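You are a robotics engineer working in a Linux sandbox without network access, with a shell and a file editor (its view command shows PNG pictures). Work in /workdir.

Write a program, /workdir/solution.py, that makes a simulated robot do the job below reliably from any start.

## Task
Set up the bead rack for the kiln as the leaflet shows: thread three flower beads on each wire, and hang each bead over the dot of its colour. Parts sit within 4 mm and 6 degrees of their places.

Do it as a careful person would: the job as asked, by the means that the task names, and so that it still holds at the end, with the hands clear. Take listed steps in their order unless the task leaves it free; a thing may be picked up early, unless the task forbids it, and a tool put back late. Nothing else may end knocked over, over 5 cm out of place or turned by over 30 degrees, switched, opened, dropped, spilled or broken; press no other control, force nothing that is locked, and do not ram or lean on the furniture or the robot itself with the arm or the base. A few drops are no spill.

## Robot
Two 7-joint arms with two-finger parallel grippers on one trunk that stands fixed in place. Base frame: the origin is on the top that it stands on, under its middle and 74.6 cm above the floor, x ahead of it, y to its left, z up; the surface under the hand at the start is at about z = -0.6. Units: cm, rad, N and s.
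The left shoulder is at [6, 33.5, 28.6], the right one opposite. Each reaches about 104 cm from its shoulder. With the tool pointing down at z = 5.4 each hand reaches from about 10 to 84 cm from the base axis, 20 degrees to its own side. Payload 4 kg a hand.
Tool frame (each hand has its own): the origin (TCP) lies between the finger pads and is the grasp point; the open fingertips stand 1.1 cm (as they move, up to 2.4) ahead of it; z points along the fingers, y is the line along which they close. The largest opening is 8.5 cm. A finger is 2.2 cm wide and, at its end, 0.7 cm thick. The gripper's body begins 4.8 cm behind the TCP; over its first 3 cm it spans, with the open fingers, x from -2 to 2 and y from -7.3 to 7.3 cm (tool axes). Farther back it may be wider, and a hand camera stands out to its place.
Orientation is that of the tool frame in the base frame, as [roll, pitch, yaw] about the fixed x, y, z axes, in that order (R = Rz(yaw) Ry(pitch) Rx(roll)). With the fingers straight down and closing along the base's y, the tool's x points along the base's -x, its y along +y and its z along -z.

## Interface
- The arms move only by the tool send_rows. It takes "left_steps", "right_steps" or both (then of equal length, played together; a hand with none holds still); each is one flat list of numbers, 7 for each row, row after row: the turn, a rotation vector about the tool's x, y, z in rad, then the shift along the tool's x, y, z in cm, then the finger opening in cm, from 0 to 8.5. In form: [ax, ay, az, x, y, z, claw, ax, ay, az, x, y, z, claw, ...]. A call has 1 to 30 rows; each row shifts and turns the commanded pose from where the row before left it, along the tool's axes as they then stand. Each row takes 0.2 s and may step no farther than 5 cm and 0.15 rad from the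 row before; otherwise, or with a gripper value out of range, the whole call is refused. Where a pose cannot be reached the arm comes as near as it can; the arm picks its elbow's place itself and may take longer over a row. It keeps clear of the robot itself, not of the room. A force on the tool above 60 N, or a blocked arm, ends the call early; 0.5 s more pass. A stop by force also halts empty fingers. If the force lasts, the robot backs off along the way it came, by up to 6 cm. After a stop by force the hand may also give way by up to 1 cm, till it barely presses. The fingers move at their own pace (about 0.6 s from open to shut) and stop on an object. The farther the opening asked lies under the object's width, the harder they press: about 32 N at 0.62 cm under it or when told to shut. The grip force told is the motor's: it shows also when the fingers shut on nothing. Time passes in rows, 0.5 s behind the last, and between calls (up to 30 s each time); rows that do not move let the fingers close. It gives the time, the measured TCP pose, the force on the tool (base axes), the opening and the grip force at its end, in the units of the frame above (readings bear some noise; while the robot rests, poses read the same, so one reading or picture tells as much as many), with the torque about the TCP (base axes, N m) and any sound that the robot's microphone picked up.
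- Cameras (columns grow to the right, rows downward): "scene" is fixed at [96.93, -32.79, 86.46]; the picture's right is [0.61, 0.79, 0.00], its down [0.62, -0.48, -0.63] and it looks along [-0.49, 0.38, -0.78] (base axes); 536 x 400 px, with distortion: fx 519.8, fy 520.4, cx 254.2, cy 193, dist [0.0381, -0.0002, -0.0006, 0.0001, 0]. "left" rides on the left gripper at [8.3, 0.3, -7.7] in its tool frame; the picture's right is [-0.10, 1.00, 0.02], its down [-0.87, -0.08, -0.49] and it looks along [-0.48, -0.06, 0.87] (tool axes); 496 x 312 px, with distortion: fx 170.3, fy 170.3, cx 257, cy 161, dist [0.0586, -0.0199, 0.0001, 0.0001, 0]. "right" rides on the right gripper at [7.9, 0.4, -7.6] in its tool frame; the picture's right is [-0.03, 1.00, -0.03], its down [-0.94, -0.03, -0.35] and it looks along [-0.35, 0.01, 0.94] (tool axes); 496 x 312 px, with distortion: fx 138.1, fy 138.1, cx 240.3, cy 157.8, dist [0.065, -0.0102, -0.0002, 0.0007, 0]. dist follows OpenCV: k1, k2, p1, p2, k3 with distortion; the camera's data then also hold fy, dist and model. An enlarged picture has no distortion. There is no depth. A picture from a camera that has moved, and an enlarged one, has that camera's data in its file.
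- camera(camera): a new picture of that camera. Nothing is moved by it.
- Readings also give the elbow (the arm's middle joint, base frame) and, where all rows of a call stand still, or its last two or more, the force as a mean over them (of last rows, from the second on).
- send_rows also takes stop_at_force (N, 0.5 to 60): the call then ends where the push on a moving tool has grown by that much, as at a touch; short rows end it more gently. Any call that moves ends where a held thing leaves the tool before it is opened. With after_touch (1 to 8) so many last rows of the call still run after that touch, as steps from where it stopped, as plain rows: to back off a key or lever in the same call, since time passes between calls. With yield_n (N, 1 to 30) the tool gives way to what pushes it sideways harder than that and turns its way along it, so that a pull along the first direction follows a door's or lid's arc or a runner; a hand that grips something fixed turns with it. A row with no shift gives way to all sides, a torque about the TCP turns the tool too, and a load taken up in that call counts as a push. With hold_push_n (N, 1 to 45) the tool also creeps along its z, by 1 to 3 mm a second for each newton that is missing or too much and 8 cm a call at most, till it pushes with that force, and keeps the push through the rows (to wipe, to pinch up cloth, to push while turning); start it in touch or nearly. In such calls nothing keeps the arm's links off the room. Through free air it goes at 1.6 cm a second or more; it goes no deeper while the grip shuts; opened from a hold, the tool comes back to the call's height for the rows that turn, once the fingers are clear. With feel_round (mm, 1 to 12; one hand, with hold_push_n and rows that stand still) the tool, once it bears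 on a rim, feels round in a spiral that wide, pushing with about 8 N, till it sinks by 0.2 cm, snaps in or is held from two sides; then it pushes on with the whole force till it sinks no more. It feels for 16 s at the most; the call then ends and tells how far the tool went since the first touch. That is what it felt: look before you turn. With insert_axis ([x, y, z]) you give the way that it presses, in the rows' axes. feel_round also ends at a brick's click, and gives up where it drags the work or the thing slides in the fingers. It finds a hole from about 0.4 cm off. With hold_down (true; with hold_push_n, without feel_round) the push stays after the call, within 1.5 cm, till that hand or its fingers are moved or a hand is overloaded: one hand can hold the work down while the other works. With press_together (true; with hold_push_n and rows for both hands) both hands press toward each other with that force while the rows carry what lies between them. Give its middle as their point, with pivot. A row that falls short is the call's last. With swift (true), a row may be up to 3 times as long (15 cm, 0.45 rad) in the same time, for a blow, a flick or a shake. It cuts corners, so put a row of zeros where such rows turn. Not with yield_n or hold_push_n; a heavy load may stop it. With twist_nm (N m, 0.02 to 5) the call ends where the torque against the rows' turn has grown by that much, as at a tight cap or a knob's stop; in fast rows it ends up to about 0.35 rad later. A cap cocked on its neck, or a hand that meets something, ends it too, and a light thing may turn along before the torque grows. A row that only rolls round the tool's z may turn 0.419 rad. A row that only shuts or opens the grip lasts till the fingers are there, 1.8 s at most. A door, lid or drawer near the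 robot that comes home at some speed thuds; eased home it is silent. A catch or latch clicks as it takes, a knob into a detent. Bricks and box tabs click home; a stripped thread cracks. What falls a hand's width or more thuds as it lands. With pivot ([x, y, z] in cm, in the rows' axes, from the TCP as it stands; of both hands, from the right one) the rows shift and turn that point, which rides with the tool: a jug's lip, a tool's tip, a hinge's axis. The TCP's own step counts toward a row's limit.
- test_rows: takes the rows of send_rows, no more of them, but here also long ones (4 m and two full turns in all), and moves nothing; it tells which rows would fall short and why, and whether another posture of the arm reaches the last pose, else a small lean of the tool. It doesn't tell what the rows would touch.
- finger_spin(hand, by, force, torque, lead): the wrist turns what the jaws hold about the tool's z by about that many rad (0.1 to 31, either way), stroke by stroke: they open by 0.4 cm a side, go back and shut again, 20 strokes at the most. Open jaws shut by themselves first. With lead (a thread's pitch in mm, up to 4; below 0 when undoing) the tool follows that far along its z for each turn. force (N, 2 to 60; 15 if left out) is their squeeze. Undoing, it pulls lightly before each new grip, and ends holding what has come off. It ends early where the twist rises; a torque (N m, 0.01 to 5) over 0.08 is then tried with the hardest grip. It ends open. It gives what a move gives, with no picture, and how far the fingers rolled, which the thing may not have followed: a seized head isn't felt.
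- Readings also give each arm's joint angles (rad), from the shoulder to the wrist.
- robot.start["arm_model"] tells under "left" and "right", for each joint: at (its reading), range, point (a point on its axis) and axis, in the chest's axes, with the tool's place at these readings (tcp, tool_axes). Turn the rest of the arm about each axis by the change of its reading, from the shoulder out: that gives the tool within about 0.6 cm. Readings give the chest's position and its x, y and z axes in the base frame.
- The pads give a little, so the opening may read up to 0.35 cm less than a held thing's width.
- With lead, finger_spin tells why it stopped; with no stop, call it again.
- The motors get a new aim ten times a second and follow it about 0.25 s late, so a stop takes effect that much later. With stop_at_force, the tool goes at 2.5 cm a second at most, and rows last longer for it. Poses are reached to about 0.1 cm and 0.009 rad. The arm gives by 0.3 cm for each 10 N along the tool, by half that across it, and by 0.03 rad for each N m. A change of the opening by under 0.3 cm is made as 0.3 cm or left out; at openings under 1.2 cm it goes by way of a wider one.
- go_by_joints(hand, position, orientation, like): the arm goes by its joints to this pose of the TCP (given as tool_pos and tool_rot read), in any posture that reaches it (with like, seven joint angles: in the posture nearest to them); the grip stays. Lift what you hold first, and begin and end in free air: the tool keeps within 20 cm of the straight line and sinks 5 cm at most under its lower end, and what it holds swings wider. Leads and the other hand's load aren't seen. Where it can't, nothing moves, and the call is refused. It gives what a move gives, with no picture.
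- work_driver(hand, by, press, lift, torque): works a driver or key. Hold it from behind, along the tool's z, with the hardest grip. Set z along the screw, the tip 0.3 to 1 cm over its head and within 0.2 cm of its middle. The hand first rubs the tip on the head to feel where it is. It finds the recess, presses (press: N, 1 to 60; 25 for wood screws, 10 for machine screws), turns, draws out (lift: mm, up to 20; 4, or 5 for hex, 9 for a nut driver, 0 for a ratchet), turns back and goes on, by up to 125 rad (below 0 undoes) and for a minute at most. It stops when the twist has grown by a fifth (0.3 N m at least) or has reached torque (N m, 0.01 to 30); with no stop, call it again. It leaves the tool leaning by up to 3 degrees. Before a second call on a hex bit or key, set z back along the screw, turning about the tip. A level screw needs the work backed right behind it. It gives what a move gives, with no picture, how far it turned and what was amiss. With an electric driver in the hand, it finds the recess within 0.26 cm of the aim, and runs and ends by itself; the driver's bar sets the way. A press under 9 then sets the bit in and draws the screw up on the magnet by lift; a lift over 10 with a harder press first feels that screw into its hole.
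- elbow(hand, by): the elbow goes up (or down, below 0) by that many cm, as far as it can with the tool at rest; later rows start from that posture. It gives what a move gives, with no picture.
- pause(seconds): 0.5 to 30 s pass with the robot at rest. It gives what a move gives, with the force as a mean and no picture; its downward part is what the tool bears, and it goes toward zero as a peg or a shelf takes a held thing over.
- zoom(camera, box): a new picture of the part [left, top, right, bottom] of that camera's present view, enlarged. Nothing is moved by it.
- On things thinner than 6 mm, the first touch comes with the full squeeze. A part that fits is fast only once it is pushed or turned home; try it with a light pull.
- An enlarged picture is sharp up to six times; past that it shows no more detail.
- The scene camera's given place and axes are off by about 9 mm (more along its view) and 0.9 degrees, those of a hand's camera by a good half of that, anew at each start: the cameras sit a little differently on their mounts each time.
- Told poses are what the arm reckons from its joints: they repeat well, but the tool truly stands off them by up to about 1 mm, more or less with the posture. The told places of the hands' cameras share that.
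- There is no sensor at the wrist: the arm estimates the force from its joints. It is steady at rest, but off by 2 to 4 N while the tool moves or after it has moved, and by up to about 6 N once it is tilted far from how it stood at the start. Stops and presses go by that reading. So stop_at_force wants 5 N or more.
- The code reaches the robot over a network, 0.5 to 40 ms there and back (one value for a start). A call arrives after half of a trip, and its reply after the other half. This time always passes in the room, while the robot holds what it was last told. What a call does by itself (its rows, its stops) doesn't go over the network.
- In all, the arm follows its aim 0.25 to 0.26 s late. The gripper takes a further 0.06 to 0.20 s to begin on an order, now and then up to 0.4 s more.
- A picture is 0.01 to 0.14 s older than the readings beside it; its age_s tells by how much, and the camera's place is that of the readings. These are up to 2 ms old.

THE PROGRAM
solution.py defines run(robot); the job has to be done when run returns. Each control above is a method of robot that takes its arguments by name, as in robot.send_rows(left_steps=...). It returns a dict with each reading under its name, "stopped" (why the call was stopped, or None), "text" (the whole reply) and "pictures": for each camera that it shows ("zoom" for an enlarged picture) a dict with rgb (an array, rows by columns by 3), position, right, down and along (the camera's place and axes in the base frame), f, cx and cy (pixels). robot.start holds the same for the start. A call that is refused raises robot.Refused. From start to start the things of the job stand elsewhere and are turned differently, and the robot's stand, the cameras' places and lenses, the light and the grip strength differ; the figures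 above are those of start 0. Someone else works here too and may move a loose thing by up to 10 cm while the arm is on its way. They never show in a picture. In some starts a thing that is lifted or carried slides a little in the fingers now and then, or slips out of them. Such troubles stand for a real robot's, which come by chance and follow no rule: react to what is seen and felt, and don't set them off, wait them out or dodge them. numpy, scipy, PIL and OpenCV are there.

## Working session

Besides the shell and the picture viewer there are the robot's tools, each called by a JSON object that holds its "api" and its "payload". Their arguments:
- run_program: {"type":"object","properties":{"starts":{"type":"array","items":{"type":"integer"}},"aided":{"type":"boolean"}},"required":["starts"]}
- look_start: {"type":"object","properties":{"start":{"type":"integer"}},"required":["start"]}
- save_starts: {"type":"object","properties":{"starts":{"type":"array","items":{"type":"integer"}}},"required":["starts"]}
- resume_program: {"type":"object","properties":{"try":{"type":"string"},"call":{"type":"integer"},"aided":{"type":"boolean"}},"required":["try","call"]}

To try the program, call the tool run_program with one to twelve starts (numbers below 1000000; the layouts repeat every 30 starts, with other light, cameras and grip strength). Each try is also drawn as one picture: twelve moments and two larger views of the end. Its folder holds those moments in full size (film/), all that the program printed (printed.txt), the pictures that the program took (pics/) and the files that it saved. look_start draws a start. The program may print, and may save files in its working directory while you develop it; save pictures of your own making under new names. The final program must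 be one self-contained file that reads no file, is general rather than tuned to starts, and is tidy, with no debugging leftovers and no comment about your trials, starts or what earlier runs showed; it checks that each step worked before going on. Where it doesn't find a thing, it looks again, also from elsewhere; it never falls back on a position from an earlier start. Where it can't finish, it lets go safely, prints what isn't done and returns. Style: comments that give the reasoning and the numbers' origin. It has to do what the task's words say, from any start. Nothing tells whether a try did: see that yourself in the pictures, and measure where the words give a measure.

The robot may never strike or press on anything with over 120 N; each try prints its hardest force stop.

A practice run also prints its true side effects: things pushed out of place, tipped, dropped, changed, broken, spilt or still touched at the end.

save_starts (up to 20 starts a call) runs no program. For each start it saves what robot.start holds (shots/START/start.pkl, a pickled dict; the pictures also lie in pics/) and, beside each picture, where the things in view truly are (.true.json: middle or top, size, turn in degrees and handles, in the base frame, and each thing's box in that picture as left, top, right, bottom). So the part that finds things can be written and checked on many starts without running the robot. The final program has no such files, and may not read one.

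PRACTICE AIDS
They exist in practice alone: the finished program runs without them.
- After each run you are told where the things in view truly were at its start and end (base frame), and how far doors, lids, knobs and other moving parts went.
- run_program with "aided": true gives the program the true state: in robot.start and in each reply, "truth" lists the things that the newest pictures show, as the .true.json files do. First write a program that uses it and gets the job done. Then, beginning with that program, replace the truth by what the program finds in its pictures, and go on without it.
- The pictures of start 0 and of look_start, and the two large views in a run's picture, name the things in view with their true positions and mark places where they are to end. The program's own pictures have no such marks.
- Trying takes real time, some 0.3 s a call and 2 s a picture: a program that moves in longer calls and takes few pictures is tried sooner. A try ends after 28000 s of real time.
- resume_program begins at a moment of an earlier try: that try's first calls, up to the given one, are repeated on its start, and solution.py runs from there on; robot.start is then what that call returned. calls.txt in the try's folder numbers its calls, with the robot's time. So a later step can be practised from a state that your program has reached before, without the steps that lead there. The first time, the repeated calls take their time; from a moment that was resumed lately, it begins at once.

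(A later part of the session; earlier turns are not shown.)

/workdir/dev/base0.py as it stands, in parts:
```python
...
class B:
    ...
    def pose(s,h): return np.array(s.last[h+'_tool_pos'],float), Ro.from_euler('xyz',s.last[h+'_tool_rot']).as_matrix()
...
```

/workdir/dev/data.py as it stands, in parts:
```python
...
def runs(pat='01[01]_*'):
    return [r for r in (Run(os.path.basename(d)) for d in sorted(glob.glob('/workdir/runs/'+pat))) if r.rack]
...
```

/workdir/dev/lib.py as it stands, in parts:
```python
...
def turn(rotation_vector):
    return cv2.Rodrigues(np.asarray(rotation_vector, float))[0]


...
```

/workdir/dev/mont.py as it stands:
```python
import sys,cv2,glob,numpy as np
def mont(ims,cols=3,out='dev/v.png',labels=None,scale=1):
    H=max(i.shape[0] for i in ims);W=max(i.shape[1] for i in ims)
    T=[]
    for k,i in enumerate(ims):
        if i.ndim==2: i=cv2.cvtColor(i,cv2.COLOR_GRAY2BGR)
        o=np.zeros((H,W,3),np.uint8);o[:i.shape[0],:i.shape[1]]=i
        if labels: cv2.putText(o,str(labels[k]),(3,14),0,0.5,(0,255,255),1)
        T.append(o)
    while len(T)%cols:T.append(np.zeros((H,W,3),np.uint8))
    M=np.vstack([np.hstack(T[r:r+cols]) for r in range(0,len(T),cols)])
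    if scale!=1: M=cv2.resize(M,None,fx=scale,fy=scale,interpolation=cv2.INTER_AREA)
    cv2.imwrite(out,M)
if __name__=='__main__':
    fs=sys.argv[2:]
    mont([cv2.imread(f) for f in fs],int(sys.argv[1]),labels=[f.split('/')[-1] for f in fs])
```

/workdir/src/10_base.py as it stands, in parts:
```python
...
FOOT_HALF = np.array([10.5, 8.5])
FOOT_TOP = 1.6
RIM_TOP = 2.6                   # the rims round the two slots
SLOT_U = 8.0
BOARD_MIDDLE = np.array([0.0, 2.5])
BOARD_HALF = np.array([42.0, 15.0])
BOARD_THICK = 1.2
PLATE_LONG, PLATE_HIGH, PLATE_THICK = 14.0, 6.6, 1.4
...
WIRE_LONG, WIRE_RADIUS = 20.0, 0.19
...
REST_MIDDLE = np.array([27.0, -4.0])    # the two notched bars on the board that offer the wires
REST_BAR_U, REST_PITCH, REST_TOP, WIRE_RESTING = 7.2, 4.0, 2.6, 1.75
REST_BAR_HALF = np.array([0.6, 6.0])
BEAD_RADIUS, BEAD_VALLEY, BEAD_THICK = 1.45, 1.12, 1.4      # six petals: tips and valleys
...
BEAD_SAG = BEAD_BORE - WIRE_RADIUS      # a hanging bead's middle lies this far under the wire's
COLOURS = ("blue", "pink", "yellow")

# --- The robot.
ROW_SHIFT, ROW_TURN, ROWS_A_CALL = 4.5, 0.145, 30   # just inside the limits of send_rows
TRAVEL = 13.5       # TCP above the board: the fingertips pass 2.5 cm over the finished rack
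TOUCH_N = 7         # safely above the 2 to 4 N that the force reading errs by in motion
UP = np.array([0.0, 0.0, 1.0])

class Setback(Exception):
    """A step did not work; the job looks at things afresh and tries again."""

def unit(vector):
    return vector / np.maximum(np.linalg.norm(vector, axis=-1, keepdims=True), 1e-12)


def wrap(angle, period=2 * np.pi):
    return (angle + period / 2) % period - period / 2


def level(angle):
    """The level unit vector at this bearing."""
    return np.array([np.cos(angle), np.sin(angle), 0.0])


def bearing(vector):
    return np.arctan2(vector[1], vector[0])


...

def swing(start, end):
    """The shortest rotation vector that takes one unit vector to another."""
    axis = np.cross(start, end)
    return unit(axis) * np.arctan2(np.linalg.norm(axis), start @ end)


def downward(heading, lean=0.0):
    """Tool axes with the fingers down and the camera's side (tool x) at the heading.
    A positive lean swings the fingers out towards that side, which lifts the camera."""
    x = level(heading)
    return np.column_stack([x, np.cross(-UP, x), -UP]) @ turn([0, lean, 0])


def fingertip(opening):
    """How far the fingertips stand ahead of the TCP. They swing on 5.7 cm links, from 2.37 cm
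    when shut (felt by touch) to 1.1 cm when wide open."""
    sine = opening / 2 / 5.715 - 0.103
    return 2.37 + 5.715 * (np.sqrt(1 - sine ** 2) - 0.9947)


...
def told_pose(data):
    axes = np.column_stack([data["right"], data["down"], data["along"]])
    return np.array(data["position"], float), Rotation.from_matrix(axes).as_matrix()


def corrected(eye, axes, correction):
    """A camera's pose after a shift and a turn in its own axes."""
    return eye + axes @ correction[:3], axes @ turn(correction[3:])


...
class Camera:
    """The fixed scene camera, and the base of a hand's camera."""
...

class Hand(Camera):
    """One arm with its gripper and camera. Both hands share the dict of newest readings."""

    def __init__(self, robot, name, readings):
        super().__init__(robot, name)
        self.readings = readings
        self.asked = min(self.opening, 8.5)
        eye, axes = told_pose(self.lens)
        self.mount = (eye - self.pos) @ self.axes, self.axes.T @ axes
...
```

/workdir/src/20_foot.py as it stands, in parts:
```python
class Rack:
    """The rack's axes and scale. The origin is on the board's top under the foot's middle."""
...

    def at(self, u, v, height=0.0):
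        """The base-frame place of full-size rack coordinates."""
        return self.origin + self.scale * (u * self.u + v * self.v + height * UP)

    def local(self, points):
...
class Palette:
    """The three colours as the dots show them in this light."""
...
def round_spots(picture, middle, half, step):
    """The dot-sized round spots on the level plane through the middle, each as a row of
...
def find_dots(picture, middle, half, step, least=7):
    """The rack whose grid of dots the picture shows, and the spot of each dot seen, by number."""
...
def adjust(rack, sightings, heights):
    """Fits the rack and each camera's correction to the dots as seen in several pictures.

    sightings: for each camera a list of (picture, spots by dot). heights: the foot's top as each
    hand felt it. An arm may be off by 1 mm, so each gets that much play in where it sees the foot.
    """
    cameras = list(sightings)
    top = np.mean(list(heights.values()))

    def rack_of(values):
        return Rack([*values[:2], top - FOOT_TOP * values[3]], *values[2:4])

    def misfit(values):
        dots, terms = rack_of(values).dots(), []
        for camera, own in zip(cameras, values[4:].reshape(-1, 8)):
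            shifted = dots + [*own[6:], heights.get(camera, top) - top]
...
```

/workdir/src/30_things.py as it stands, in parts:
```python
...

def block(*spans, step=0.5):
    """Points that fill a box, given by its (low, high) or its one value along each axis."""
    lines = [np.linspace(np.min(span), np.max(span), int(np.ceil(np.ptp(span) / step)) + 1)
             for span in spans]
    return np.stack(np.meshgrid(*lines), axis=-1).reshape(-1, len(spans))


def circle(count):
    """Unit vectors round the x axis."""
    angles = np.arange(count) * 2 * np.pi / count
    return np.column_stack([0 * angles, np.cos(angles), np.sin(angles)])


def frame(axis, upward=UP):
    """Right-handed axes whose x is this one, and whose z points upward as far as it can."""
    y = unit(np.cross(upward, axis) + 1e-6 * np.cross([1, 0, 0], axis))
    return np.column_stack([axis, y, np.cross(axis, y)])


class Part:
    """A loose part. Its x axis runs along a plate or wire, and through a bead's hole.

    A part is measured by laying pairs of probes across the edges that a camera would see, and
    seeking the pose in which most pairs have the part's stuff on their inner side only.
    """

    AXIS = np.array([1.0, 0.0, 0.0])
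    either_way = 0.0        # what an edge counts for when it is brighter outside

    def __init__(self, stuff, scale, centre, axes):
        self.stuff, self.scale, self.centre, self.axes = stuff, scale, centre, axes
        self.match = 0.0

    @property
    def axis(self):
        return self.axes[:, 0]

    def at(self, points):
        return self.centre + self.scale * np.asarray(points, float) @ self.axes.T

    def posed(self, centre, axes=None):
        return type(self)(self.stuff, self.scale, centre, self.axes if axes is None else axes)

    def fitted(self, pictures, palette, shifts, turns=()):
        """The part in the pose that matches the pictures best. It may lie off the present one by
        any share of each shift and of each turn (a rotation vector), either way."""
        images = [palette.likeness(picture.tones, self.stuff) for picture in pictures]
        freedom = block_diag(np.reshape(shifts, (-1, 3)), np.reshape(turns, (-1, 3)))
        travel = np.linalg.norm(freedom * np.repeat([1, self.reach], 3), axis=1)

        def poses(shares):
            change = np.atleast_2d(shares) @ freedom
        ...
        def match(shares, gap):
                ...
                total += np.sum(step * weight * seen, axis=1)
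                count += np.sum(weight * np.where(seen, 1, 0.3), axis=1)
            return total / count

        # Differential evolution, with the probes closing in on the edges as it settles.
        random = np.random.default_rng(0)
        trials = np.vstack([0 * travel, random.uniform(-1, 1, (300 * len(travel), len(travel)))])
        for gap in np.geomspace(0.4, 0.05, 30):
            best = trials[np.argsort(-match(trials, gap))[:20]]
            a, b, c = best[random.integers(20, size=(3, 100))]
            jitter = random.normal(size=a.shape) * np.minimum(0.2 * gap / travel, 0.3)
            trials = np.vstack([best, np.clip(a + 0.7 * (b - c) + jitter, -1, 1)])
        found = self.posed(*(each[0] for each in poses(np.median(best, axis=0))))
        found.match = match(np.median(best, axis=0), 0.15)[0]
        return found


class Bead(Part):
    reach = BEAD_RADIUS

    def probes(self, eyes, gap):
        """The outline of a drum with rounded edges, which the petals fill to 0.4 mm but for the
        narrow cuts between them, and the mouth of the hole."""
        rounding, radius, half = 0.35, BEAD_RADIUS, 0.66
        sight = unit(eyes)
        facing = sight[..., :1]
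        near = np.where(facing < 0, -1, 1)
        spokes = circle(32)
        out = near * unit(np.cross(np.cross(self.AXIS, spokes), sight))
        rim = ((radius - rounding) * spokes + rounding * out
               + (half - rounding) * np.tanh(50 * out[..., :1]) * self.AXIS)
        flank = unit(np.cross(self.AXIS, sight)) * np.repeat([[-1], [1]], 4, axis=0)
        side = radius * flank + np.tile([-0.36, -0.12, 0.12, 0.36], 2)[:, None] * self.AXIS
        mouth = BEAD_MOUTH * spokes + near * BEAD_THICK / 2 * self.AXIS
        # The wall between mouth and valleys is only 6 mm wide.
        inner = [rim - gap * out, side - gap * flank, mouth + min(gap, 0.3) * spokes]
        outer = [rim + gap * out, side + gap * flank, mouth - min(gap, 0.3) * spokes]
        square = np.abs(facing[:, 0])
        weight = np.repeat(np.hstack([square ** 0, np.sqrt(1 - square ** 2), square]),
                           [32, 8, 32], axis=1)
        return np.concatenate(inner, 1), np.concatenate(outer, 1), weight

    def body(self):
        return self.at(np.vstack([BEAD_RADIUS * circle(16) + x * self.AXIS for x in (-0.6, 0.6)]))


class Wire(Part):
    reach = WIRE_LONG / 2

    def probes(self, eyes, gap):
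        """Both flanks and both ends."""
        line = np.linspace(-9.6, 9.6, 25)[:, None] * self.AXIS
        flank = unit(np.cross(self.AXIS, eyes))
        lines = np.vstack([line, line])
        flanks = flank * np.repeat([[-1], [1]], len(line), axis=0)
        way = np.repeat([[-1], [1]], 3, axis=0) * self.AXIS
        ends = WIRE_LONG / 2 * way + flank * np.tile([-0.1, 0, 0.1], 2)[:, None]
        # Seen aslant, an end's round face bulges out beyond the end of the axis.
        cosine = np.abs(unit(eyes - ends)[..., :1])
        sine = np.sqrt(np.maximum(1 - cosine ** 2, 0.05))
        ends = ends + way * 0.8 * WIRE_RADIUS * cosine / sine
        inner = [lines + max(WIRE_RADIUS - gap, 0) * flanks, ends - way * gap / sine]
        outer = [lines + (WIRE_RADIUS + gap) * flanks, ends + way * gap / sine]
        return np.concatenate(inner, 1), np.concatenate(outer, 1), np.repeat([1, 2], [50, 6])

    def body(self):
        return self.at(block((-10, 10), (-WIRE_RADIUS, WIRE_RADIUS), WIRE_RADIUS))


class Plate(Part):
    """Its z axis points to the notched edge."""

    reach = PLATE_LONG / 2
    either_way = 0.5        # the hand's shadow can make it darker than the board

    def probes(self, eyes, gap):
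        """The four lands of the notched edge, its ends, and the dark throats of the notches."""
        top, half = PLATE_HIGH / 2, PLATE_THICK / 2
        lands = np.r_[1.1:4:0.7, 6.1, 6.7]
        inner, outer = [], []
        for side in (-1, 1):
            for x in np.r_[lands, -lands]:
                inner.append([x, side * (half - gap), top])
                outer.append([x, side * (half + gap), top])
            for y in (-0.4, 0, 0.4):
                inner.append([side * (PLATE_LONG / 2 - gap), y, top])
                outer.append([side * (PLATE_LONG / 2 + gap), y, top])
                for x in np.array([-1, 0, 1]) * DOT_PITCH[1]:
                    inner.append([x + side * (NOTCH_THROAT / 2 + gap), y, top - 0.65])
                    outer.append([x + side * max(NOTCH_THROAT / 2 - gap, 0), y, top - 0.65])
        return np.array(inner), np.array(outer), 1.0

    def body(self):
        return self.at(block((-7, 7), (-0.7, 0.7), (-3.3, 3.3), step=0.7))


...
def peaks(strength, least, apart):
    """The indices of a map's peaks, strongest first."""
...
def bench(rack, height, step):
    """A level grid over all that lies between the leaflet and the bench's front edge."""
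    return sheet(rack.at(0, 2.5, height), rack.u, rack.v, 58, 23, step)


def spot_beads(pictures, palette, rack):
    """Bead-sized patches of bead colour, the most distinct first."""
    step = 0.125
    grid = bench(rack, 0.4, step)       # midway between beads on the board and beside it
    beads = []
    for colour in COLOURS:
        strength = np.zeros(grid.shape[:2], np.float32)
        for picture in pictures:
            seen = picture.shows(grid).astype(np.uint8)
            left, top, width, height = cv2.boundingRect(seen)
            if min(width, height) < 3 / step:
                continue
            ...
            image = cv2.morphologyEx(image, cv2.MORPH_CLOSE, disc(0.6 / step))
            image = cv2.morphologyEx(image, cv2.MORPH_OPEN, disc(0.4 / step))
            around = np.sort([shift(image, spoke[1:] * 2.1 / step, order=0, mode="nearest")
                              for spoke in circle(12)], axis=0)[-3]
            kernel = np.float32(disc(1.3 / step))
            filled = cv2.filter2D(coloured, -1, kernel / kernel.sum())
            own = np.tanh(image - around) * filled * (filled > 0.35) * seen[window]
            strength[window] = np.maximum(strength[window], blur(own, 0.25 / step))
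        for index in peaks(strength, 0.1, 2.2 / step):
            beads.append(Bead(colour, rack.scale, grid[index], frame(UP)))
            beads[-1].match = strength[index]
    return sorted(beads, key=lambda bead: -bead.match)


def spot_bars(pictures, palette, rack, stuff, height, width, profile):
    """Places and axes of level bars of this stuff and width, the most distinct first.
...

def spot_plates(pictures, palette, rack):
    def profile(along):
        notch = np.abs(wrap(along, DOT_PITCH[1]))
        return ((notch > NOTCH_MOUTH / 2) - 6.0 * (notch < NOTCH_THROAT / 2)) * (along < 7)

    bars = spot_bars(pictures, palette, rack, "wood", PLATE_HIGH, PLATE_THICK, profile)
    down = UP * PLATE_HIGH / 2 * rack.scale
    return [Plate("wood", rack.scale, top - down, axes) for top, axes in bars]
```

View /workdir/dev/v.png

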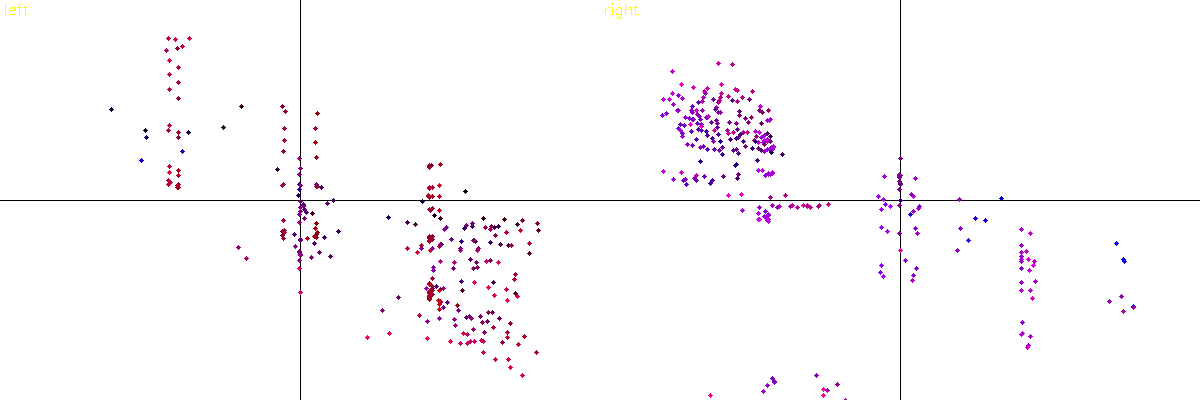

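```bash
cd /workdir && cat > dev/t2.py <<'E'
import sys,time; sys.path.insert(0,'dev')
from data import *
def fk(m,chest,q):
    R=np.eye(3); t=np.array(chest,float); P=[];A=[]
    for p,a,d in zip(np.array(m['point']),np.array(m['axis']),q-m['at']):
        P.append(R@p+t); A.append(R@a); Q=turn(a*d); t=t+R@(p-Q@p); R=R@Q
    return R@m['tcp']+t,R@np.array(m['tool_axes']).T,np.array(P),np.array(A)
def ik(m,chest,q,pos,ax,W):
    for _ in range(3):
        p,R,P,A=fk(m,chest,q); J=np.vstack([np.cross(A,p-P).T/100,A.T]); e=np.r_[(pos-p)/100,Rotation.from_matrix(ax@R.T).as_rotvec()]
        q=q+W*(J.T@np.linalg.solve(J*W@J.T+1e-5*np.eye(6),e))
    return q,P[3],J
E=[]
for r in runs()[:6]:
    for n in('left','right'):
        prev=r.start; m=r.start['arm_model'][n]; ch=r.start['chest position']
        for e in r.log:
            if n+'_steps' not in e['kw'] or e['call']!='send_rows': continue
            q=np.array(prev[n+'_joint angles']); pos=np.array(prev[n+'_tool_pos']); ax=Rotation.from_euler('xyz',prev[n+'_tool_rot']).as_matrix()
            rows=np.reshape(e['kw'][n+'_steps'],(-1,7))
            for w in rows:
                pos=pos+ax@w[3:6]; ax=ax@turn(w[:3]); q,el,J=ik(m,ch,q,pos,ax,np.ones(7))
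            nu=np.linalg.svd(J)[2][-1]; nu*=np.sign(nu[2]); qa=np.array(e[n+'_joint angles'])
            if 'out of' not in e['text']: E.append([len(rows),np.linalg.norm(el-e[n+'_elbow']),(qa-q)@nu,*qa])
            prev=e
E=np.array(E); print(np.percentile(E[:,1],[50,90,99,100])); np.set_printoptions(suppress=True,linewidth=150); print(np.round(E[np.argsort(-E[:,1])[:14]],2))
E
python3 dev/t2.py
```

```text
[0.20581511 0.42614415 1.57643762 5.46595565]
[[ 6.    5.47 -0.78 -0.95  0.23 -1.14  2.43  0.34  0.64  1.16]
 [ 8.    2.85  0.28  0.64  0.74 -0.3   1.16  0.21  1.27  1.09]
 [28.    1.92  0.01  0.03  0.94 -0.92  1.74  0.92  0.96 -2.01]
 [17.    1.58 -0.    0.69  0.75  0.24  1.72 -0.25  0.7  -1.06]
 [18.    1.53 -0.    1.1   0.8   0.54  1.72 -0.55  0.78 -0.82]
 [18.    1.47  0.    0.6   0.78 -0.16  1.66  0.17  0.72 -1.43]
 [28.    1.45  0.01  0.71  0.74 -0.05  1.71  0.06  0.68 -1.37]
 [29.    1.35  0.    0.84  0.79  0.3   1.64 -0.31  0.75 -1.  ]
 [29.    1.34 -0.    0.87  0.9   0.32  1.36 -0.32  0.92 -1.08]
 [17.    1.31 -0.    0.98  0.87  0.46  1.5  -0.46  0.88 -0.93]
 [18.    1.3  -0.    0.72  0.82  0.24  1.54 -0.25  0.81 -1.09]
 [18.    1.28 -0.    1.07  0.9   0.5   1.41 -0.47  0.95 -0.95]
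 [28.    1.26  0.    0.67  0.78 -0.08  1.64  0.09  0.73 -1.39]
 [29.    1.22 -0.    0.91  0.93  0.29  1.29 -0.29  0.96 -1.06]]
```

```bash
cd /workdir; python3 - <<'E'
s=open('src/10_base.py').read()
s=s[:s.index("class Hand(Camera):")]
t=open('src/30_things.py').read()
helpers=t[:t.index("class Part:")]
helpers=helpers[helpers.index("def block"):]
open('src/30_things.py','w').write(t[t.index("class Part:"):])
s=s.replace("def fingertip(opening):",helpers+"def fingertip(opening):")
s=s.replace('''def swing(start, end):''','''def rotation(matrix):
    return Rotation.from_matrix(matrix).as_rotvec()


def swing(start, end):''')
s=s.replace('''UP = np.array([0.0, 0.0, 1.0])''','''SIDE_ROOM = 51      # for elbow and wrist, 5 cm thick: the bench may end at a wall 62 cm aside
UP = np.array([0.0, 0.0, 1.0])
LEVEL = np.eye(3)[:2]''')
open('src/10_base.py','w').write(s)
E
cat > src/15_hand.py <<'E'
def hand_boxes(opening, closing):
    """The hand as boxes in tool axes (low and high corner), with what the fingers sweep as they
    shut from one opening to the other. Sizes are from the data sheet and from side views."""
    tip, inner, outer = fingertip(closing), closing / 2, opening / 2
    finger = np.array([[[-1.1, inner, tip - 0.6], [1.1, outer + 0.7, tip]],
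                       [[-1.1, inner, tip - 4.0], [1.1, outer + 1.45, tip - 0.6]],
                       [[-1.6, 0, -4.8], [1.6, outer + 3.4, tip - 4.0]]])       # knuckle
    mirrored = np.sort(finger * [1, -1, 1], axis=1)
    body = [[[-2, -7.3, -8.1], [2, 7.3, -4.8]],         # linkage
            [[-5.6, -4.8, -30], [9.9, 4.8, -8.0]]]      # wrist with the cameras
    return np.vstack([finger, mirrored, body])


class Hand(Camera):
    """One arm with its gripper and camera. Both hands share the dict of newest readings."""

    def __init__(self, robot, name, readings):
        super().__init__(robot, name)
        self.readings = readings
        self.asked = min(self.opening, 8.5)
        self.load, self.load_width = [], 0.0    # the held part and those on it, in tool axes
        eye, axes = told_pose(self.lens)
        self.mount = (eye - self.pos) @ self.axes, self.axes.T @ axes
        self.model = {key: np.array(value) for key, value in robot.start["arm_model"][name].items()}
        tcp, _, points, joint_axes = self.links(self.joints)
        self.shoulder = np.r_[points[0, :2], points[1, 2]]
        self.length = np.linalg.norm(tcp - points[5])
        self.roll_sense = -np.sign(joint_axes[6] @ self.axes[:, 2])
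        self.side = np.sign(self.shoulder[1])

    @property
    def pos(self):
        return np.array(self.readings[self.name + "_tool_pos"], float)

    @property
    def axes(self):
        return Rotation.from_euler("xyz", self.readings[self.name + "_tool_rot"]).as_matrix()

    @property
    def opening(self):
        return self.readings[self.name + "_opening"]

    @property
    def joints(self):
        return np.array(self.readings[self.name + "_joint angles"], float)

    def told(self):
        return self.pos + self.axes @ self.mount[0], self.axes @ self.mount[1]

    # --- What is held

    def hold(self, parts):
        """Notes that these parts, as they now stand, ride with the hand."""
        pos, axes = self.pos, self.axes
        self.load = [part.posed((part.centre - pos) @ axes, axes.T @ part.axes) for part in parts]

    def held(self):
        pos, axes = self.pos, self.axes
        return [part.posed(pos + axes @ part.centre, axes @ part.axes) for part in self.load]

    def has_lost_load(self):
        return bool(self.load) and self.opening < 0.4 * self.load_width

    def pose_for(self, centre, axes):
        """The hand's pose that gives the held part this one."""
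        own = axes @ self.load[0].axes.T
        return centre - own @ self.load[0].centre, own

    # --- Planning

    def links(self, joints):
        """The tool's pose, and a point on each joint's axis and that axis, at these angles."""
        model = self.model
        origin = np.array(self.readings["chest position"], float)
        axes = np.array(self.readings["chest axes"], float).T
        points, joint_axes = [], []
        for point, axis, change in zip(model["point"], model["axis"], joints - model["at"]):
            points.append(origin + axes @ point)
            joint_axes.append(axes @ axis)
            axes = axes @ turn(axis * change)
            origin = points[-1] - axes @ point
        return (origin + axes @ model["tcp"], axes @ model["tool_axes"].T,
                np.array(points), np.array(joint_axes))

    def posture(self, pos, axes):
        """The tool's lean (a rotation vector) and heading, and the bearing of the wrist from the
        shoulder. The last joint stands at about heading less bearing, and ends at 3.05 rad."""
        lean = swing(-UP, axes[:, 2])
        outward = bearing(pos - self.length * axes[:, 2] - self.shoulder)
        return lean, outward + wrap(bearing(turn(-lean) @ axes[:, 0]) - outward), outward

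    def reaches(self, pos, axes):
        """A quick first test. From shoulder to wrist the arm spans 24.3 to 73.5 cm."""
        _, heading, outward = self.posture(pos, axes)
        span = np.linalg.norm(pos - self.length * axes[:, 2] - self.shoulder)
        return 26 < span < 72 and abs(heading - outward) < 2.7

    def path(self, poses, pace=1.0):
        """One pose for each row on the way through these. The heading turns the way round that
        the last joint allows."""
        pos = self.pos
        lean, heading, outward = self.posture(pos, self.axes)
        wound = outward + self.roll_sense * self.joints[6]
        heading = wound + wrap(heading - wound)
        path = []
        for goal, goal_axes in poses:
            goal_lean, goal_heading, _ = self.posture(goal, goal_axes)
            angle = np.linalg.norm(goal_lean - lean) + abs(goal_heading - heading)
            count = int(max(np.linalg.norm(goal - pos) / ROW_SHIFT / pace, angle / ROW_TURN)) + 1
            for share in np.arange(1, count + 1) / count:
                path.append((pos + share * (goal - pos),
                             turn(lean + share * (goal_lean - lean))
                             @ downward(heading + share * (goal_heading - heading))))
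            pos, lean, heading = goal, goal_lean, goal_heading
        return path

    def rows(self, path):
        before = [(self.pos, self.axes), *path]
        return [[*rotation(axes.T @ goal_axes), *((goal - pos) @ axes), self.asked]
                for (pos, axes), (goal, goal_axes) in zip(before, path)]

    def steps(self, rows):
        return {self.name + "_steps": [float(number) for row in rows for number in row]}

    def can_follow(self, path):
        """Rehearses a path. The arm always changes its joints as little as it can, so the same
        rule foretells its elbow, which nothing else keeps off the walls."""
        joints = self.joints
        low, high = self.model["range"].T
        low, high = np.minimum(low + 0.03, joints - 0.01), np.maximum(high - 0.03, joints + 0.01)
        room = np.maximum(self.side * self.links(joints)[2][:, 1] + 1, SIDE_ROOM)
        for pos, axes in path:
            for _ in range(2):
                tcp, tool_axes, points, joint_axes = self.links(joints)
                lever = np.hstack([np.cross(joint_axes, tcp - points) / 100, joint_axes]).T
                miss = np.r_[(pos - tcp) / 100, rotation(axes @ tool_axes.T)]
                joints = joints + lever.T @ np.linalg.solve(lever @ lever.T + 1e-5 * np.eye(6), miss)
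            if np.any((joints < low) | (joints > high) | (self.side * points[:, 1] > room)):
                return False
        # The robot knows best where it would meet itself; it takes longer rows for that.
        stride = len(path) // ROWS_A_CALL + 1
        reply = self.robot.test_rows(**self.steps(self.rows(path[::-stride][::-1])))
        return "fall short" not in reply["text"]

    # --- Moving

    def send(self, rows, **options):
        """Plays rows, and tells why they were stopped, if they were."""
        for first in range(0, len(rows), ROWS_A_CALL):
            reply = self.robot.send_rows(**self.steps(rows[first:first + ROWS_A_CALL]), **options)
            self.readings.update(reply)
            if self.has_lost_load():
                raise Setback(f"a part slipped out of the {self.name} hand")
            if "out of reach" in reply["text"]:
                raise Setback(f"the {self.name} hand could not reach")
            if reply["stopped"]:
                return reply["stopped"]
        return None

    def follow(self, poses, pace=1.0):
        stopped = self.send(self.rows(self.path(poses, pace)))
        if stopped or np.linalg.norm(self.pos - poses[-1][0]) > 1.0:
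            raise Setback(f"the {self.name} hand did not get there ({stopped or 'fell short'})")

    def settle(self, pos, axes):
        """Moves end up to 2 mm off; this makes that good."""
        for _ in range(3):
            askew = np.linalg.norm(rotation(self.axes.T @ axes))
            if np.linalg.norm(self.pos - pos) > 0.08 or askew > 0.012:
                self.follow([(pos, axes)])

    def feel(self, way, step=0.3):
        """Creeps this far, and tells how much of it was left undone by a touch."""
        goal = self.pos + way
        path = self.path([(goal, self.axes)], step / ROW_SHIFT)
        touched = self.send(self.rows(path), stop_at_force=TOUCH_N)
        return (goal - self.pos) @ unit(way) if touched else 0.0

    def move_by(self, way, pace=1.0):
        self.follow([(self.pos + way, self.axes)], pace)

    def grip(self, opening):
        """Sets the fingers, and gives the opening that they came to."""
        self.asked = float(np.clip(opening, 0, 8.5))
        self.send([[0, 0, 0, 0, 0, 0, self.asked]])
        return self.opening

    def straighten(self):
        """With the tool at rest and the camera outward, brings the elbow over the line from
        shoulder to wrist. From there every joint has room either way."""
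        if self.joints[1] < 0 or abs(self.joints[2]) > 0.6:
            facing = self.model["axis"][0, 2] * bearing(self.pos - self.shoulder)
            with suppress(self.robot.Refused):      # then the rehearsals work round the posture
                self.readings.update(self.robot.go_by_joints(
                    hand=self.name, position=self.pos.tolist(),
                    orientation=list(self.readings[self.name + "_tool_rot"]),
                    like=[float(facing), 0.3, 0, 1.5, 0, 1.3, 0]))
E
sed -i '1i from contextlib import suppress\nfrom heapq import heapify, heappop, heappush\nfrom itertools import product\n' src/10_base.py
cat > src/40_bench.py <<'E'
class Bench:
    """What is known to stand where, and the means to move and look about among it."""

    def __init__(self, robot):
        readings = dict(robot.start)
        self.left, self.right = Hand(robot, "left", readings), Hand(robot, "right", readings)
        self.scene = Camera(robot, "scene")
        self.board = self.rack = self.palette = None    # the board stays; the foot might be moved
        self.parts = []         # all that have been seen and are in no hand

    def all(self, kind, stuff=None):
        return [part for part in self.parts if isinstance(part, kind) and stuff in (None, part.stuff)]

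    def other(self, hand):
        return self.left if hand is self.right else self.right

    # --- Room for the hands

    def floor(self, points):
        """The height of the bench, board or foot under these points."""
        on_board = np.all(np.abs(self.board.local(points)[..., :2] - BOARD_MIDDLE) < BOARD_HALF, -1)
        on_foot = np.all(np.abs(self.rack.local(points)[..., :2]) < FOOT_HALF, axis=-1)
        height = np.where(on_foot, FOOT_TOP, np.where(on_board, 0, -BOARD_THICK))
        return self.board.origin[2] + self.board.scale * height

    def obstacles(self, hand, ignoring=()):
        """Points on the edges and tops of all that this hand has to keep clear of."""
        def outline(middle, half, height):
            points = block(*np.column_stack([-half, half]), height)
            return points[np.any(np.abs(points[:, :2]) > half - 0.1, axis=1)] + [*middle, 0]

        board = [outline(BOARD_MIDDLE, BOARD_HALF, 0)]
        foot = [outline([0, 0], FOOT_HALF, FOOT_TOP)]
        for side in (-1, 1):
            board.append(outline(REST_MIDDLE + [side * REST_BAR_U, 0], REST_BAR_HALF, REST_TOP))
            foot.append(outline([side * SLOT_U, 0], RIM_HALF, RIM_TOP))
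        # The leaflet is taken to stand as near as it can: right behind the board, or behind the
        # part that is to be picked up.
        leaflet = block((-LEAFLET_SPAN, LEAFLET_SPAN), 0, (0, LEAFLET_HIGH), step=1.5)
        front = min([LEAFLET_FRONT, *(self.board.local(part.centre)[1] - 2 for part in ignoring)])
        leaflet[:, 1] = front - LEAFLET_LEAN * (leaflet[:, 2] + BOARD_THICK)
        parts = [part for part in self.parts if part not in ignoring] + self.other(hand).held()
        return np.vstack([self.board.place(np.vstack([*board, leaflet])),
                          self.rack.place(np.vstack(foot)), *(part.body() for part in parts)])

    def clearance(self, boxes, pos, axes, points):
        """The gap between a hand and the points; below zero also if it would touch the floor."""
        corners = np.where(block((0, 1), (0, 1), (0, 1), step=1), boxes[:, 1:], boxes[:, :1])
        corners = pos + corners @ axes.T
        if np.any(corners[..., 2] < self.floor(corners) + 0.1):
            return -1.0
        local = (points - pos) @ axes
        local = local[np.all(np.abs(local - [2, 0, -14]) < [10, 10, 19], axis=1)][:, None]
        outside = np.maximum(np.maximum(boxes[:, 0] - local, local - boxes[:, 1]), 0)
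        return np.linalg.norm(outside, axis=2).min(initial=2.0)

    def route(self, hand, pos, axes, points, then=()):
        """Poses that lead up, across and down to this one (and allow those that come then),
        or None. It tries the direct way, a higher one, and one by way of the board's front."""
        boxes = hand_boxes(hand.asked, hand.asked)
        start, start_axes = hand.pos, hand.axes
        lowest = np.vstack([[0, 0, fingertip(0)], *(part.body() for part in hand.load)])
        top = self.board.origin[2] + CLEAR_HEIGHT
        rise, fall = (np.r_[place[:2], max(place[2], top - (lowest @ turned[2]).min())]
                      for place, turned in ((start, start_axes), (pos, axes)))
        high = [np.r_[place[:2], max(rise[2], fall[2]) + 3] for place in (rise, fall)]
        front = self.board.at(np.clip(self.board.local((start + pos) / 2)[0], -15, 15), 6, 22)
        for across in ([(rise, start_axes), (fall, axes)],
                       [(high[0], start_axes), (high[1], axes)],
                       [(rise, start_axes), (front, start_axes), (front, axes), (fall, axes)]):
            poses = [*across, (pos, axes)]
            needed = 0.7 * min(self.clearance(boxes, *pose, points) for pose in across)
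            crossing = hand.path(across)[len(hand.path(across[:1])):]
            if (all(self.clearance(boxes, *pose, points) >= needed for pose in crossing)
                    and all(self.clearance(boxes, *pose, points) > 0 for pose in across[1:])
                    and hand.can_follow(hand.path([*poses, *then]))):
                return poses
        return None

    def ranked(self, hand, options, boxes, points, roomy):
        """Of (cost, place, axes), those that the hand reaches and has room for, cheapest first.
        Each centimetre of room that is lacking costs 10."""
        queue = [(cost, False, index) for index, (cost, _, _) in enumerate(options)]
        heapify(queue)
        while queue:
            cost, checked, index = heappop(queue)
            _, pos, axes = options[index]
            if checked:
                yield pos, axes
            elif hand.reaches(pos, axes):
                gap = self.clearance(boxes, pos, axes, points)
                if gap > roomy / 6:
                    heappush(queue, (cost + 10 * max(roomy - gap, 0), True, index))

    def go(self, hand, options, hover=0.0, boxes=None, ignoring=(), pace=1.0):
        """Goes to the best of the poses that can be had, or to hover above it; gives that pose."""
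        if not self.other(hand).load:
            self.park(self.other(hand))
        points = self.obstacles(hand, ignoring)
        boxes = hand_boxes(hand.asked, hand.asked) if boxes is None else boxes
        for pos, axes in islice(self.ranked(hand, options, boxes, points, 0.6 if hover else 2), 60):
            poses = self.route(hand, pos + hover * UP, axes, points, [(pos, axes)])
            if poses:
                hand.follow(poses, pace)
                return pos, axes
        raise Setback(f"the {hand.name} hand finds no way to where it is needed")

    def park(self, hand):
        """Ahead of its shoulder and higher than the leaflet, a hand is out of the other's way."""
        pos, axes = np.r_[hand.shoulder[:2] + [40, 3 * hand.side], 31], downward(0)
        if np.linalg.norm(hand.pos - pos) > 2:
            poses = self.route(hand, pos, axes, self.obstacles(hand))
            hand.follow(poses or [(np.r_[hand.pos[:2], pos[2]], hand.axes), (pos, axes)])
            hand.straighten()

    # --- Looking

    def look(self, hand, outline, radius, earlier=(), ignoring=()):
        """A picture of these points, from as nearly above as is handy, with nothing in the way,
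        and from another side than the earlier pictures."""
        target = outline.mean(0)
        eye, camera_axes = corrected(*hand.mount, hand.correction)
        half_view = 0.9 * np.array(hand.lens["rgb"].shape[1::-1]) / 2 / hand.lens["f"]
        blockers = self.obstacles(hand, ignoring) - target
        blockers = blockers[(blockers[:, 2] > 2) & (np.linalg.norm(blockers, axis=1) < 25)]
        here, wound = hand.pos, hand.posture(hand.pos, hand.axes)[1]
        lowest = max(self.board.origin[2] + CLEAR_HEIGHT + 2.5, target[2] + 6)
        options = []
        for heading, lean in product(self.rack.angle + np.arange(12) * np.pi / 6, (0, 0.4, -0.4)):
            axes = downward(heading, lean)
            slants = block((-0.1, 0.5), (-0.8, 0.8), step=0.2) - [np.tan(lean), 0]
            sights = UP + slants @ [level(heading), level(heading + np.pi / 2)]
            near = np.cross(blockers, unit(sights)[:, None])
            hidden = np.linalg.norm(near, axis=2).min(1, initial=9) < 1.5
            alike = [np.linalg.norm(unit(sights) - unit(old.eye - target), axis=1) for old in earlier]
            turning = abs(hand.posture(target + 15 * UP, axes)[1] - wound) / 0.7
            for height in lowest + np.array([0, 6, 13]):
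                eyes = target + sights * (height + axes[2] @ eye - target[2])
                rays = (outline - eyes[:, None]) @ axes
                local = rays @ camera_axes
                # The fingers hide what lies more than 33 degrees to their side.
                shown = (np.all(np.abs(local[..., :2]) < half_view * local[..., 2:], axis=2)
                         & (rays[..., 0] > -0.65 * rays[..., 2])).mean(1)
                places = eyes - axes @ eye
                seconds = np.maximum(np.linalg.norm(places - here, axis=1) / 22, turning)
                costs = (seconds + 30 * (1 - shown) + 6 * np.sum(slants ** 2, axis=1) + 4 * hidden
                         + 3 * abs(lean) + 0.1 * (height - lowest)
                         + sum(30 * np.maximum(0.36 - gap, 0) for gap in alike))
                options += [(cost, pos, axes) for cost, pos in zip(costs, places) if cost < 25]
        self.go(hand, options)
        return hand.look(target, radius)

    def free_hand(self, place):
        """The empty hand that is best placed for a spot; 45 cm from the shoulder suits it most."""
        def awkward(hand):
            return abs(np.linalg.norm((place - hand.shoulder)[:2]) - 45) + 100 * bool(hand.load)

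        return min(self.left, self.right, key=awkward)

    def inspect(self, guess, hand=None):
        """Measures a part from two sides, if need be from a third, and notes it if it is there."""
        hand = hand or self.free_hand(guess.centre)
        self.forget(guess)
        pictures = []
        for _ in range(3):
            pictures.append(self.look(hand, guess.outline(), guess.reach + 1.5, pictures))
            if len(pictures) > 1:
                part = guess.fitted(pictures, self.palette, *guess.doubt())
                if part.found:
                    return self.note(part.settled(self.floor(part.centre), pictures, self.palette))
                if part.match < 0.6 * part.sure:
                    break
        return None

    def forget(self, *parts):
        self.parts = [part for part in self.parts if part not in parts]

    def note(self, part):
        self.forget(*(known for known in self.parts if known.coincides(part)))
        self.parts.append(part)
        return part

    def sweeps(self, near):
        """Pictures of the whole bench: by the scene camera, by the hands from the nearest spot
        on, and by the hands again from between those spots."""
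        yield [self.scene.look(self.board.at(u, 2), 19) for u in (-40, -14, 14, 40)]
        for spots in (block((-42, 42), (-7, 12), 0, step=21), block((-50, 50), (-14, 18), 0, step=20)):
            for spot in sorted(self.board.place(spots), key=lambda spot: np.linalg.norm(spot - near)):
                with suppress(NoWay):
                    yield [self.look(self.free_hand(spot), spot + 10 * np.roll(circle(8), 2, 1), 14)]

    def search(self, spot, lacking, near):
        """Looks for parts with the spotting function until nothing is lacking, and tells whether
        that came about. lacking gives the stuffs of which parts are still missed."""
        seen, sweeps = [], self.sweeps(near)
        while lacking():
            pictures = next(sweeps, None)
            if pictures is None:
                return False
            for guess in spot(pictures, self.palette, self.board, self.rack):
                tried = sum(old.coincides(guess) for old in seen) > 1
                known = any(part.coincides(guess, 2.0) for part in self.parts)
                if guess.stuff in lacking() and not tried and not known:
                    seen.append(guess)
                    with suppress(NoWay):
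                        self.inspect(guess)
        return True

    # --- Finding the foot, and with it the cameras' true places

    def find_foot(self):
        """A first idea of the foot, good to 2 cm. It is the middle of the work, ahead of the robot."""
        middle = np.array([46.0, 0.0, FOOT_TOP])
        for attempt in range(3):
            for camera in (self.scene, self.right, self.left):
                rack, _ = find_dots(camera.look(middle, 22), middle, 30, 0.15)
                if rack:
                    return rack
            # Clear the scene camera's view, and then bring a hand's camera over the middle.
            for hand in (self.left, self.right):
                aside = 5 if attempt and hand is self.right else 36
                hand.follow([(np.array([44, aside * hand.side, 30]), downward(0))])
        raise Setback("the foot of the rack is nowhere to be seen")

    def sight_dots(self, camera):
        top = self.rack.at(0, 0, FOOT_TOP)
        picture = camera.look(top, 8.5)
        return picture, find_dots(picture, top, 12, 0.05)[1]

    def feel_foot(self, hand):
        """The height of the foot's top, by touching it with shut fingers."""
        top = self.rack.at(0, 0, FOOT_TOP) + fingertip(0) * UP
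        hand.asked = 0
        hand.follow([(top + 7 * UP, hand.axes), (top + 2.2 * UP, hand.axes)])
        touched = hand.feel(-4.4 * UP, 0.15)
        height = hand.pos[2] - fingertip(0)
        hand.asked = 8.5
        hand.move_by(10 * UP)
        if not touched:
            raise Setback("the foot was not where it seemed to be")
        return height

    def calibrate(self):
        """The hands' cameras may sit a centimetre off their told places. Seeing the dots from
        several sides and heights, and feeling the foot, pins down both them and the rack."""
        self.board = self.rack = self.find_foot()
        self.park(self.left)
        self.park(self.right)
        sightings, heights = {self.scene: [self.sight_dots(self.scene)]}, {}
        for hand in (self.left, self.right):
            outward = bearing(self.rack.origin - hand.shoulder)
            sightings[hand] = []
            # Roll of the wrist, height, and where the foot lies in the tool's x and y.
            for roll, z, x, y in ((1.2, 20, 1, 0), (1.2, 13.5, 4, -7), (0, 13.5, 3, 9),
                                  (0, 13.5, 3, -9), (-1.3, 13.5, 4, 6), (-1.3, 9, 3, -2)):
                axes = downward(outward + hand.roll_sense * roll)
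                pos = self.rack.origin + z * UP - axes @ [x, y * hand.roll_sense, 0]
                with suppress(NoWay):
                    self.go(hand, [(0, pos, axes)])
                    sightings[hand].append(self.sight_dots(hand))
            if sum(bool(spots) for _, spots in sightings[hand]) < 3:
                raise Setback(f"the {hand.name} camera does not make out the dots")
            heights[hand] = self.feel_foot(hand)
            self.board = self.rack = adjust(self.rack, sightings, heights)
        hues = [[spots[dot][4:] for seen in sightings.values() for _, spots in seen if dot in spots]
                for dot in range(9)]
        self.palette = Palette(np.array([np.median(own, axis=0) for own in hues]))

    def check_foot(self, camera):
        """Follows the foot if it has been nudged, going by those of its dots that show."""
        top, dots = self.rack.at(0, 0, FOOT_TOP), self.rack.dots() @ [1, 1j, 0]
        seen = round_spots(camera.look(top, 8.5), top, 10, 0.06)[:, :2] @ [1, 1j]
        dot, spot = np.nonzero(np.abs(dots[:, None] - seen) < 1.5)
        if len(dot) >= 4 and np.median(np.abs(dots[dot] - seen[spot])) > 0.25:
            before, after = dots[dot] - top @ [1, 1j, 0], seen[spot]
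            angle = np.angle(np.vdot(before - before.mean(), after))
            middle = after.mean() - before.mean() * np.exp(1j * angle)
            self.rack = Rack([middle.real, middle.imag, self.rack.origin[2]],
                             self.rack.angle + angle, self.rack.scale)
E
python3 - <<'E'
s=open('/workdir/src/10_base.py').read()
s=s.replace("from itertools import product","from itertools import islice, product")
s=s.replace('''TRAVEL = 13.5       # TCP above the board: the fingertips pass 2.5 cm over the finished rack''','''CLEAR_HEIGHT = 11.0     # above the board: whatever travels passes 2.5 cm over the finished rack''')
s=s.replace('''RIM_TOP = 2.6                   # the rims round the two slots''','''RIM_HALF, RIM_TOP = np.array([1.4, 7.7]), 2.6       # the rims round the two slots''')
s=s.replace('''COLOURS = ("blue", "pink", "yellow")
''','''COLOURS = ("blue", "pink", "yellow")
# The leaflet, 42 cm wide, stands somewhere between robot and board and leans back.
LEAFLET_FRONT, LEAFLET_SPAN, LEAFLET_HIGH, LEAFLET_LEAN = -13.3, 36.0, 27.5, 0.53
''')
s=s.replace('''def unit(vector):''','''class NoWay(Setback):
    """A move was not begun, for want of reach or room."""


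def unit(vector):''')
open('/workdir/src/10_base.py','w').write(s)
s=open('/workdir/src/40_bench.py').read()
s=s.replace('raise Setback(f"the {hand.name} hand finds no way','raise NoWay(f"the {hand.name} hand finds no way')
open('/workdir/src/40_bench.py','w').write(s)
s=open('/workdir/src/20_foot.py').read()
s=s.replace('''    def at(self, u, v, height=0.0):
        """The base-frame place of full-size rack coordinates."""
        return self.origin + self.scale * (u * self.u + v * self.v + height * UP)
''','''    def place(self, points):
        """The base-frame places of full-size rack coordinates."""
        return self.origin + self.scale * (points @ np.array([self.u, self.v, UP]))

    def at(self, u, v, height=0.0):
        return self.place(np.array([u, v, height]))
''')
s=s.replace('''    cameras = list(sightings)
''','''    sightings = {camera: [seen for seen in own if seen[1]] for camera, own in sightings.items()}
    cameras = list(sightings)
''')
open('/workdir/src/20_foot.py','w').write(s)

s=open('/workdir/src/30_things.py').read()
s=s.replace('''    def at(self, points):''','''    @property
    def found(self):
        return self.match > self.sure

    def at(self, points):''')
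s=s.replace('''    def fitted(self, pictures''','''    def coincides(self, other, within=1.0):
        """Whether two sightings can only be of one part."""
        gap = (other.centre - self.centre) * [1, 1, 0.5]
        return other.stuff == self.stuff and np.linalg.norm(gap) < within

    def settled(self, floor, pictures, palette):
        """The part as it would come to rest, where that is surer than its measured pose."""
        return self

    def fitted(self, pictures''')
s=s.replace('''            best = trials[np.argsort(-match(trials, gap))[:20]]''','''            # Where the pictures leave it open, the present pose is preferred.
            best = trials[np.argsort(0.02 * np.sum(trials ** 2, 1) - match(trials, gap))[:20]]''')
s=s.replace('''class Bead(Part):
    reach = BEAD_RADIUS
''','''class Bead(Part):
    reach, sure = BEAD_RADIUS, 0.62

    @property
    def flat(self):
        return abs(self.axis[2]) > np.cos(0.3)      # the axis is measured to 0.2 rad

    def doubt(self):
        return np.diag([1.6, 1.6, 2.0]), 1.6 * self.axes.T[1:]

    def outline(self):
        return self.centre + 2.5 * np.vstack([LEVEL, -LEVEL])

    def settled(self, floor, pictures, palette):
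        # A bead may overhang an edge, so the level next above counts as well.
        for height in floor + self.scale * (BEAD_THICK / 2 + np.array([0, BOARD_THICK])):
            if self.flat and abs(self.centre[2] - height) < 0.55:
                lying = self.posed(np.r_[self.centre[:2], height], frame(UP))
                return lying.fitted(pictures, palette, 0.4 * LEVEL)
        return self
''')
s=s.replace('''class Wire(Part):
    reach = WIRE_LONG / 2
''','''class Wire(Part):
    reach, sure = WIRE_LONG / 2, 0.45

    def doubt(self):
        return self.axes.T * [[3], [1], [1]], self.axes.T[1:] * [[0.15], [0.08]]

    def outline(self):
        return self.at(block((-11, 11), 0, 0, step=5.5))

    def along(self, part):
        """How far along the wire a part is, from its middle."""
        return (part.centre - self.centre) @ self.axis

    def carries(self, bead):
        aside = bead.centre - self.centre - self.along(bead) * self.axis
        return (np.linalg.norm(aside) < 0.7 and abs(self.along(bead)) < self.reach
                and abs(bead.axis @ self.axis) > 0.7)

    def reversed(self):
        return self.posed(self.centre, self.axes * [-1, -1, 1])
''')
s=s.replace('''    reach = PLATE_LONG / 2
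    either_way = 0.5        # the hand's shadow can make it darker than the board
''','''    reach, sure = PLATE_LONG / 2, 0.75
    either_way = 0.5        # the hand's shadow can make it darker than the board

    def doubt(self):
        return np.diag([1.2, 1.2, 1.4]), [0.12 * UP]

    def outline(self):
        return self.at(block((-8, 8), 0, PLATE_HIGH / 2, step=4))
''')
s=s.replace("def spot_beads(pictures, palette, rack):","def spot_beads(pictures, palette, board, rack):").replace("grid = bench(rack, 0.4, step)","grid = bench(board, 0.4, step)").replace("peaks(strength, 0.1, 2.2 / step)","peaks(strength, 0.2, 2.2 / step)")
s=s.replace("def spot_plates(pictures, palette, rack):","def spot_plates(pictures, palette, board, rack):")
s=s.replace('''    bars = spot_bars(pictures, palette, rack, "wood", PLATE_HIGH, PLATE_THICK, profile)
    down = UP * PLATE_HIGH / 2 * rack.scale
    return [Plate("wood", rack.scale, top - down, axes) for top, axes in bars]''','''    bars = spot_bars(pictures, palette, board, "wood", PLATE_HIGH, PLATE_THICK, profile)
    plates = [Plate("wood", rack.scale, top - UP * PLATE_HIGH / 2 * rack.scale, axes)
              .fitted(pictures, palette, 0.6 * LEVEL, [0.08 * UP]) for top, axes in bars]
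    return sorted((plate for plate in plates if plate.match > 0.62), key=lambda plate: -plate.match)


def spot_wires(pictures, palette, board, rack):
    bars = spot_bars(pictures, palette, board, "steel", 1.0, 2 * WIRE_RADIUS,
                     lambda along: 1.0 * (along < WIRE_LONG / 2))
    wires = [Wire("steel", rack.scale, place, axes)
             .fitted(pictures, palette, axes.T[:2] * [[3], [0.4]], [0.04 * UP]) for place, axes in bars]
    return [wire for wire in wires if wire.found]''')
open('/workdir/src/30_things.py','w').write(s)
E
```

```text
(no output)
```

{"api": "run_program", "payload": {"starts": [4], "aided": true}}

```text
start 4: the program ran to its end; ended at 109 s after 121 calls; force stops 0; side effects: none; picture: runs/012_start4/film.png
truly, at the start (base frame, cm): notched end plate middle [43.6, -14.3, 3.5], turned 72.0 degrees; notched end plate middle [45.1, -22.2, 3.5], turned -107.0 degrees; bead wire middle [41.8, 25.8, 2.1], turned -92.0 degrees; flower bead middle [36.7, -28.4, 1.1], turned 149.0 degrees; flower bead middle [35.4, 23.2, -0.1], turned -102.0 degrees; flower bead middle [47.0, -39.4, 1.1], turned -147.0 degrees; bead wire middle [45.6, 25.7, 2.1], turned -92.0 degrees; flower bead middle [63.5, 15.4, 1.1], turned -23.0 degrees; flower bead middle [49.2, -33.6, 1.1], turned -173.0 degrees; flower bead middle [63.7, 24.6, 1.1], turned -73.0 degrees; bead wire middle [49.5, 25.6, 2.1], turned -92.0 degrees; flower bead middle [60.9, -25.5, 1.1], turned -75.0 degrees; flower bead middle [61.2, 6.6, 1.1], turned 93.0 degrees; flower bead middle [61.8, -19.4, 1.1], turned 45.0 degrees; bead rack foot middle [48.6, -0.2, 1.6], turned 88.0 degrees; bead rack board middle [51.0, -0.3, 1.1], turned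 88.0 degrees
truly, at the end (base frame, cm): notched end plate middle [49.0, 7.5, 5.1], turned 88.0 degrees; notched end plate middle [48.8, -7.8, 5.6], turned -92.0 degrees; bead wire middle [41.8, 25.8, 2.1], turned -92.0 degrees; flower bead middle [36.7, -28.4, 1.1], turned 149.0 degrees; flower bead middle [35.4, 23.2, -0.1], turned -102.0 degrees; flower bead middle [47.0, -39.4, 1.1], turned -147.0 degrees; bead wire middle [45.6, 25.7, 2.1], turned -92.0 degrees; flower bead middle [63.5, 15.4, 1.1], turned -23.0 degrees; flower bead middle [49.2, -33.6, 1.1], turned -173.0 degrees; flower bead middle [63.7, 24.6, 1.1], turned -73.0 degrees; bead wire middle [49.5, 25.6, 2.1], turned -92.0 degrees; flower bead middle [60.9, -25.5, 1.1], turned -75.0 degrees; flower bead middle [61.2, 6.6, 1.1], turned 93.0 degrees; flower bead middle [61.8, -19.4, 1.1], turned 45.0 degrees; bead rack foot middle [48.7, -0.2, 1.6], turned 88.0 degrees; grog cup middle [22.1, -42.3, 3.8], turned -71.0 degrees
    return max((wire for wire in self.all(Wire) if wire not in done),
               key=lambda wire: (len(self.riders(wire)), wire is self.wire_in(row),
                                 sum(map(wire.hinders, blocked)), self.board.local(wire.centre)[1]))
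  File "solution.py", line 1373, in <lambda>
    sum(map(wire.hinders, blocked)), self.board.local(wire.centre)[1]))
            ^^^^^^^^^^^^
AttributeError: 'Wire' object has no attribute 'hinders'

real 107 s cpu 6 s
```

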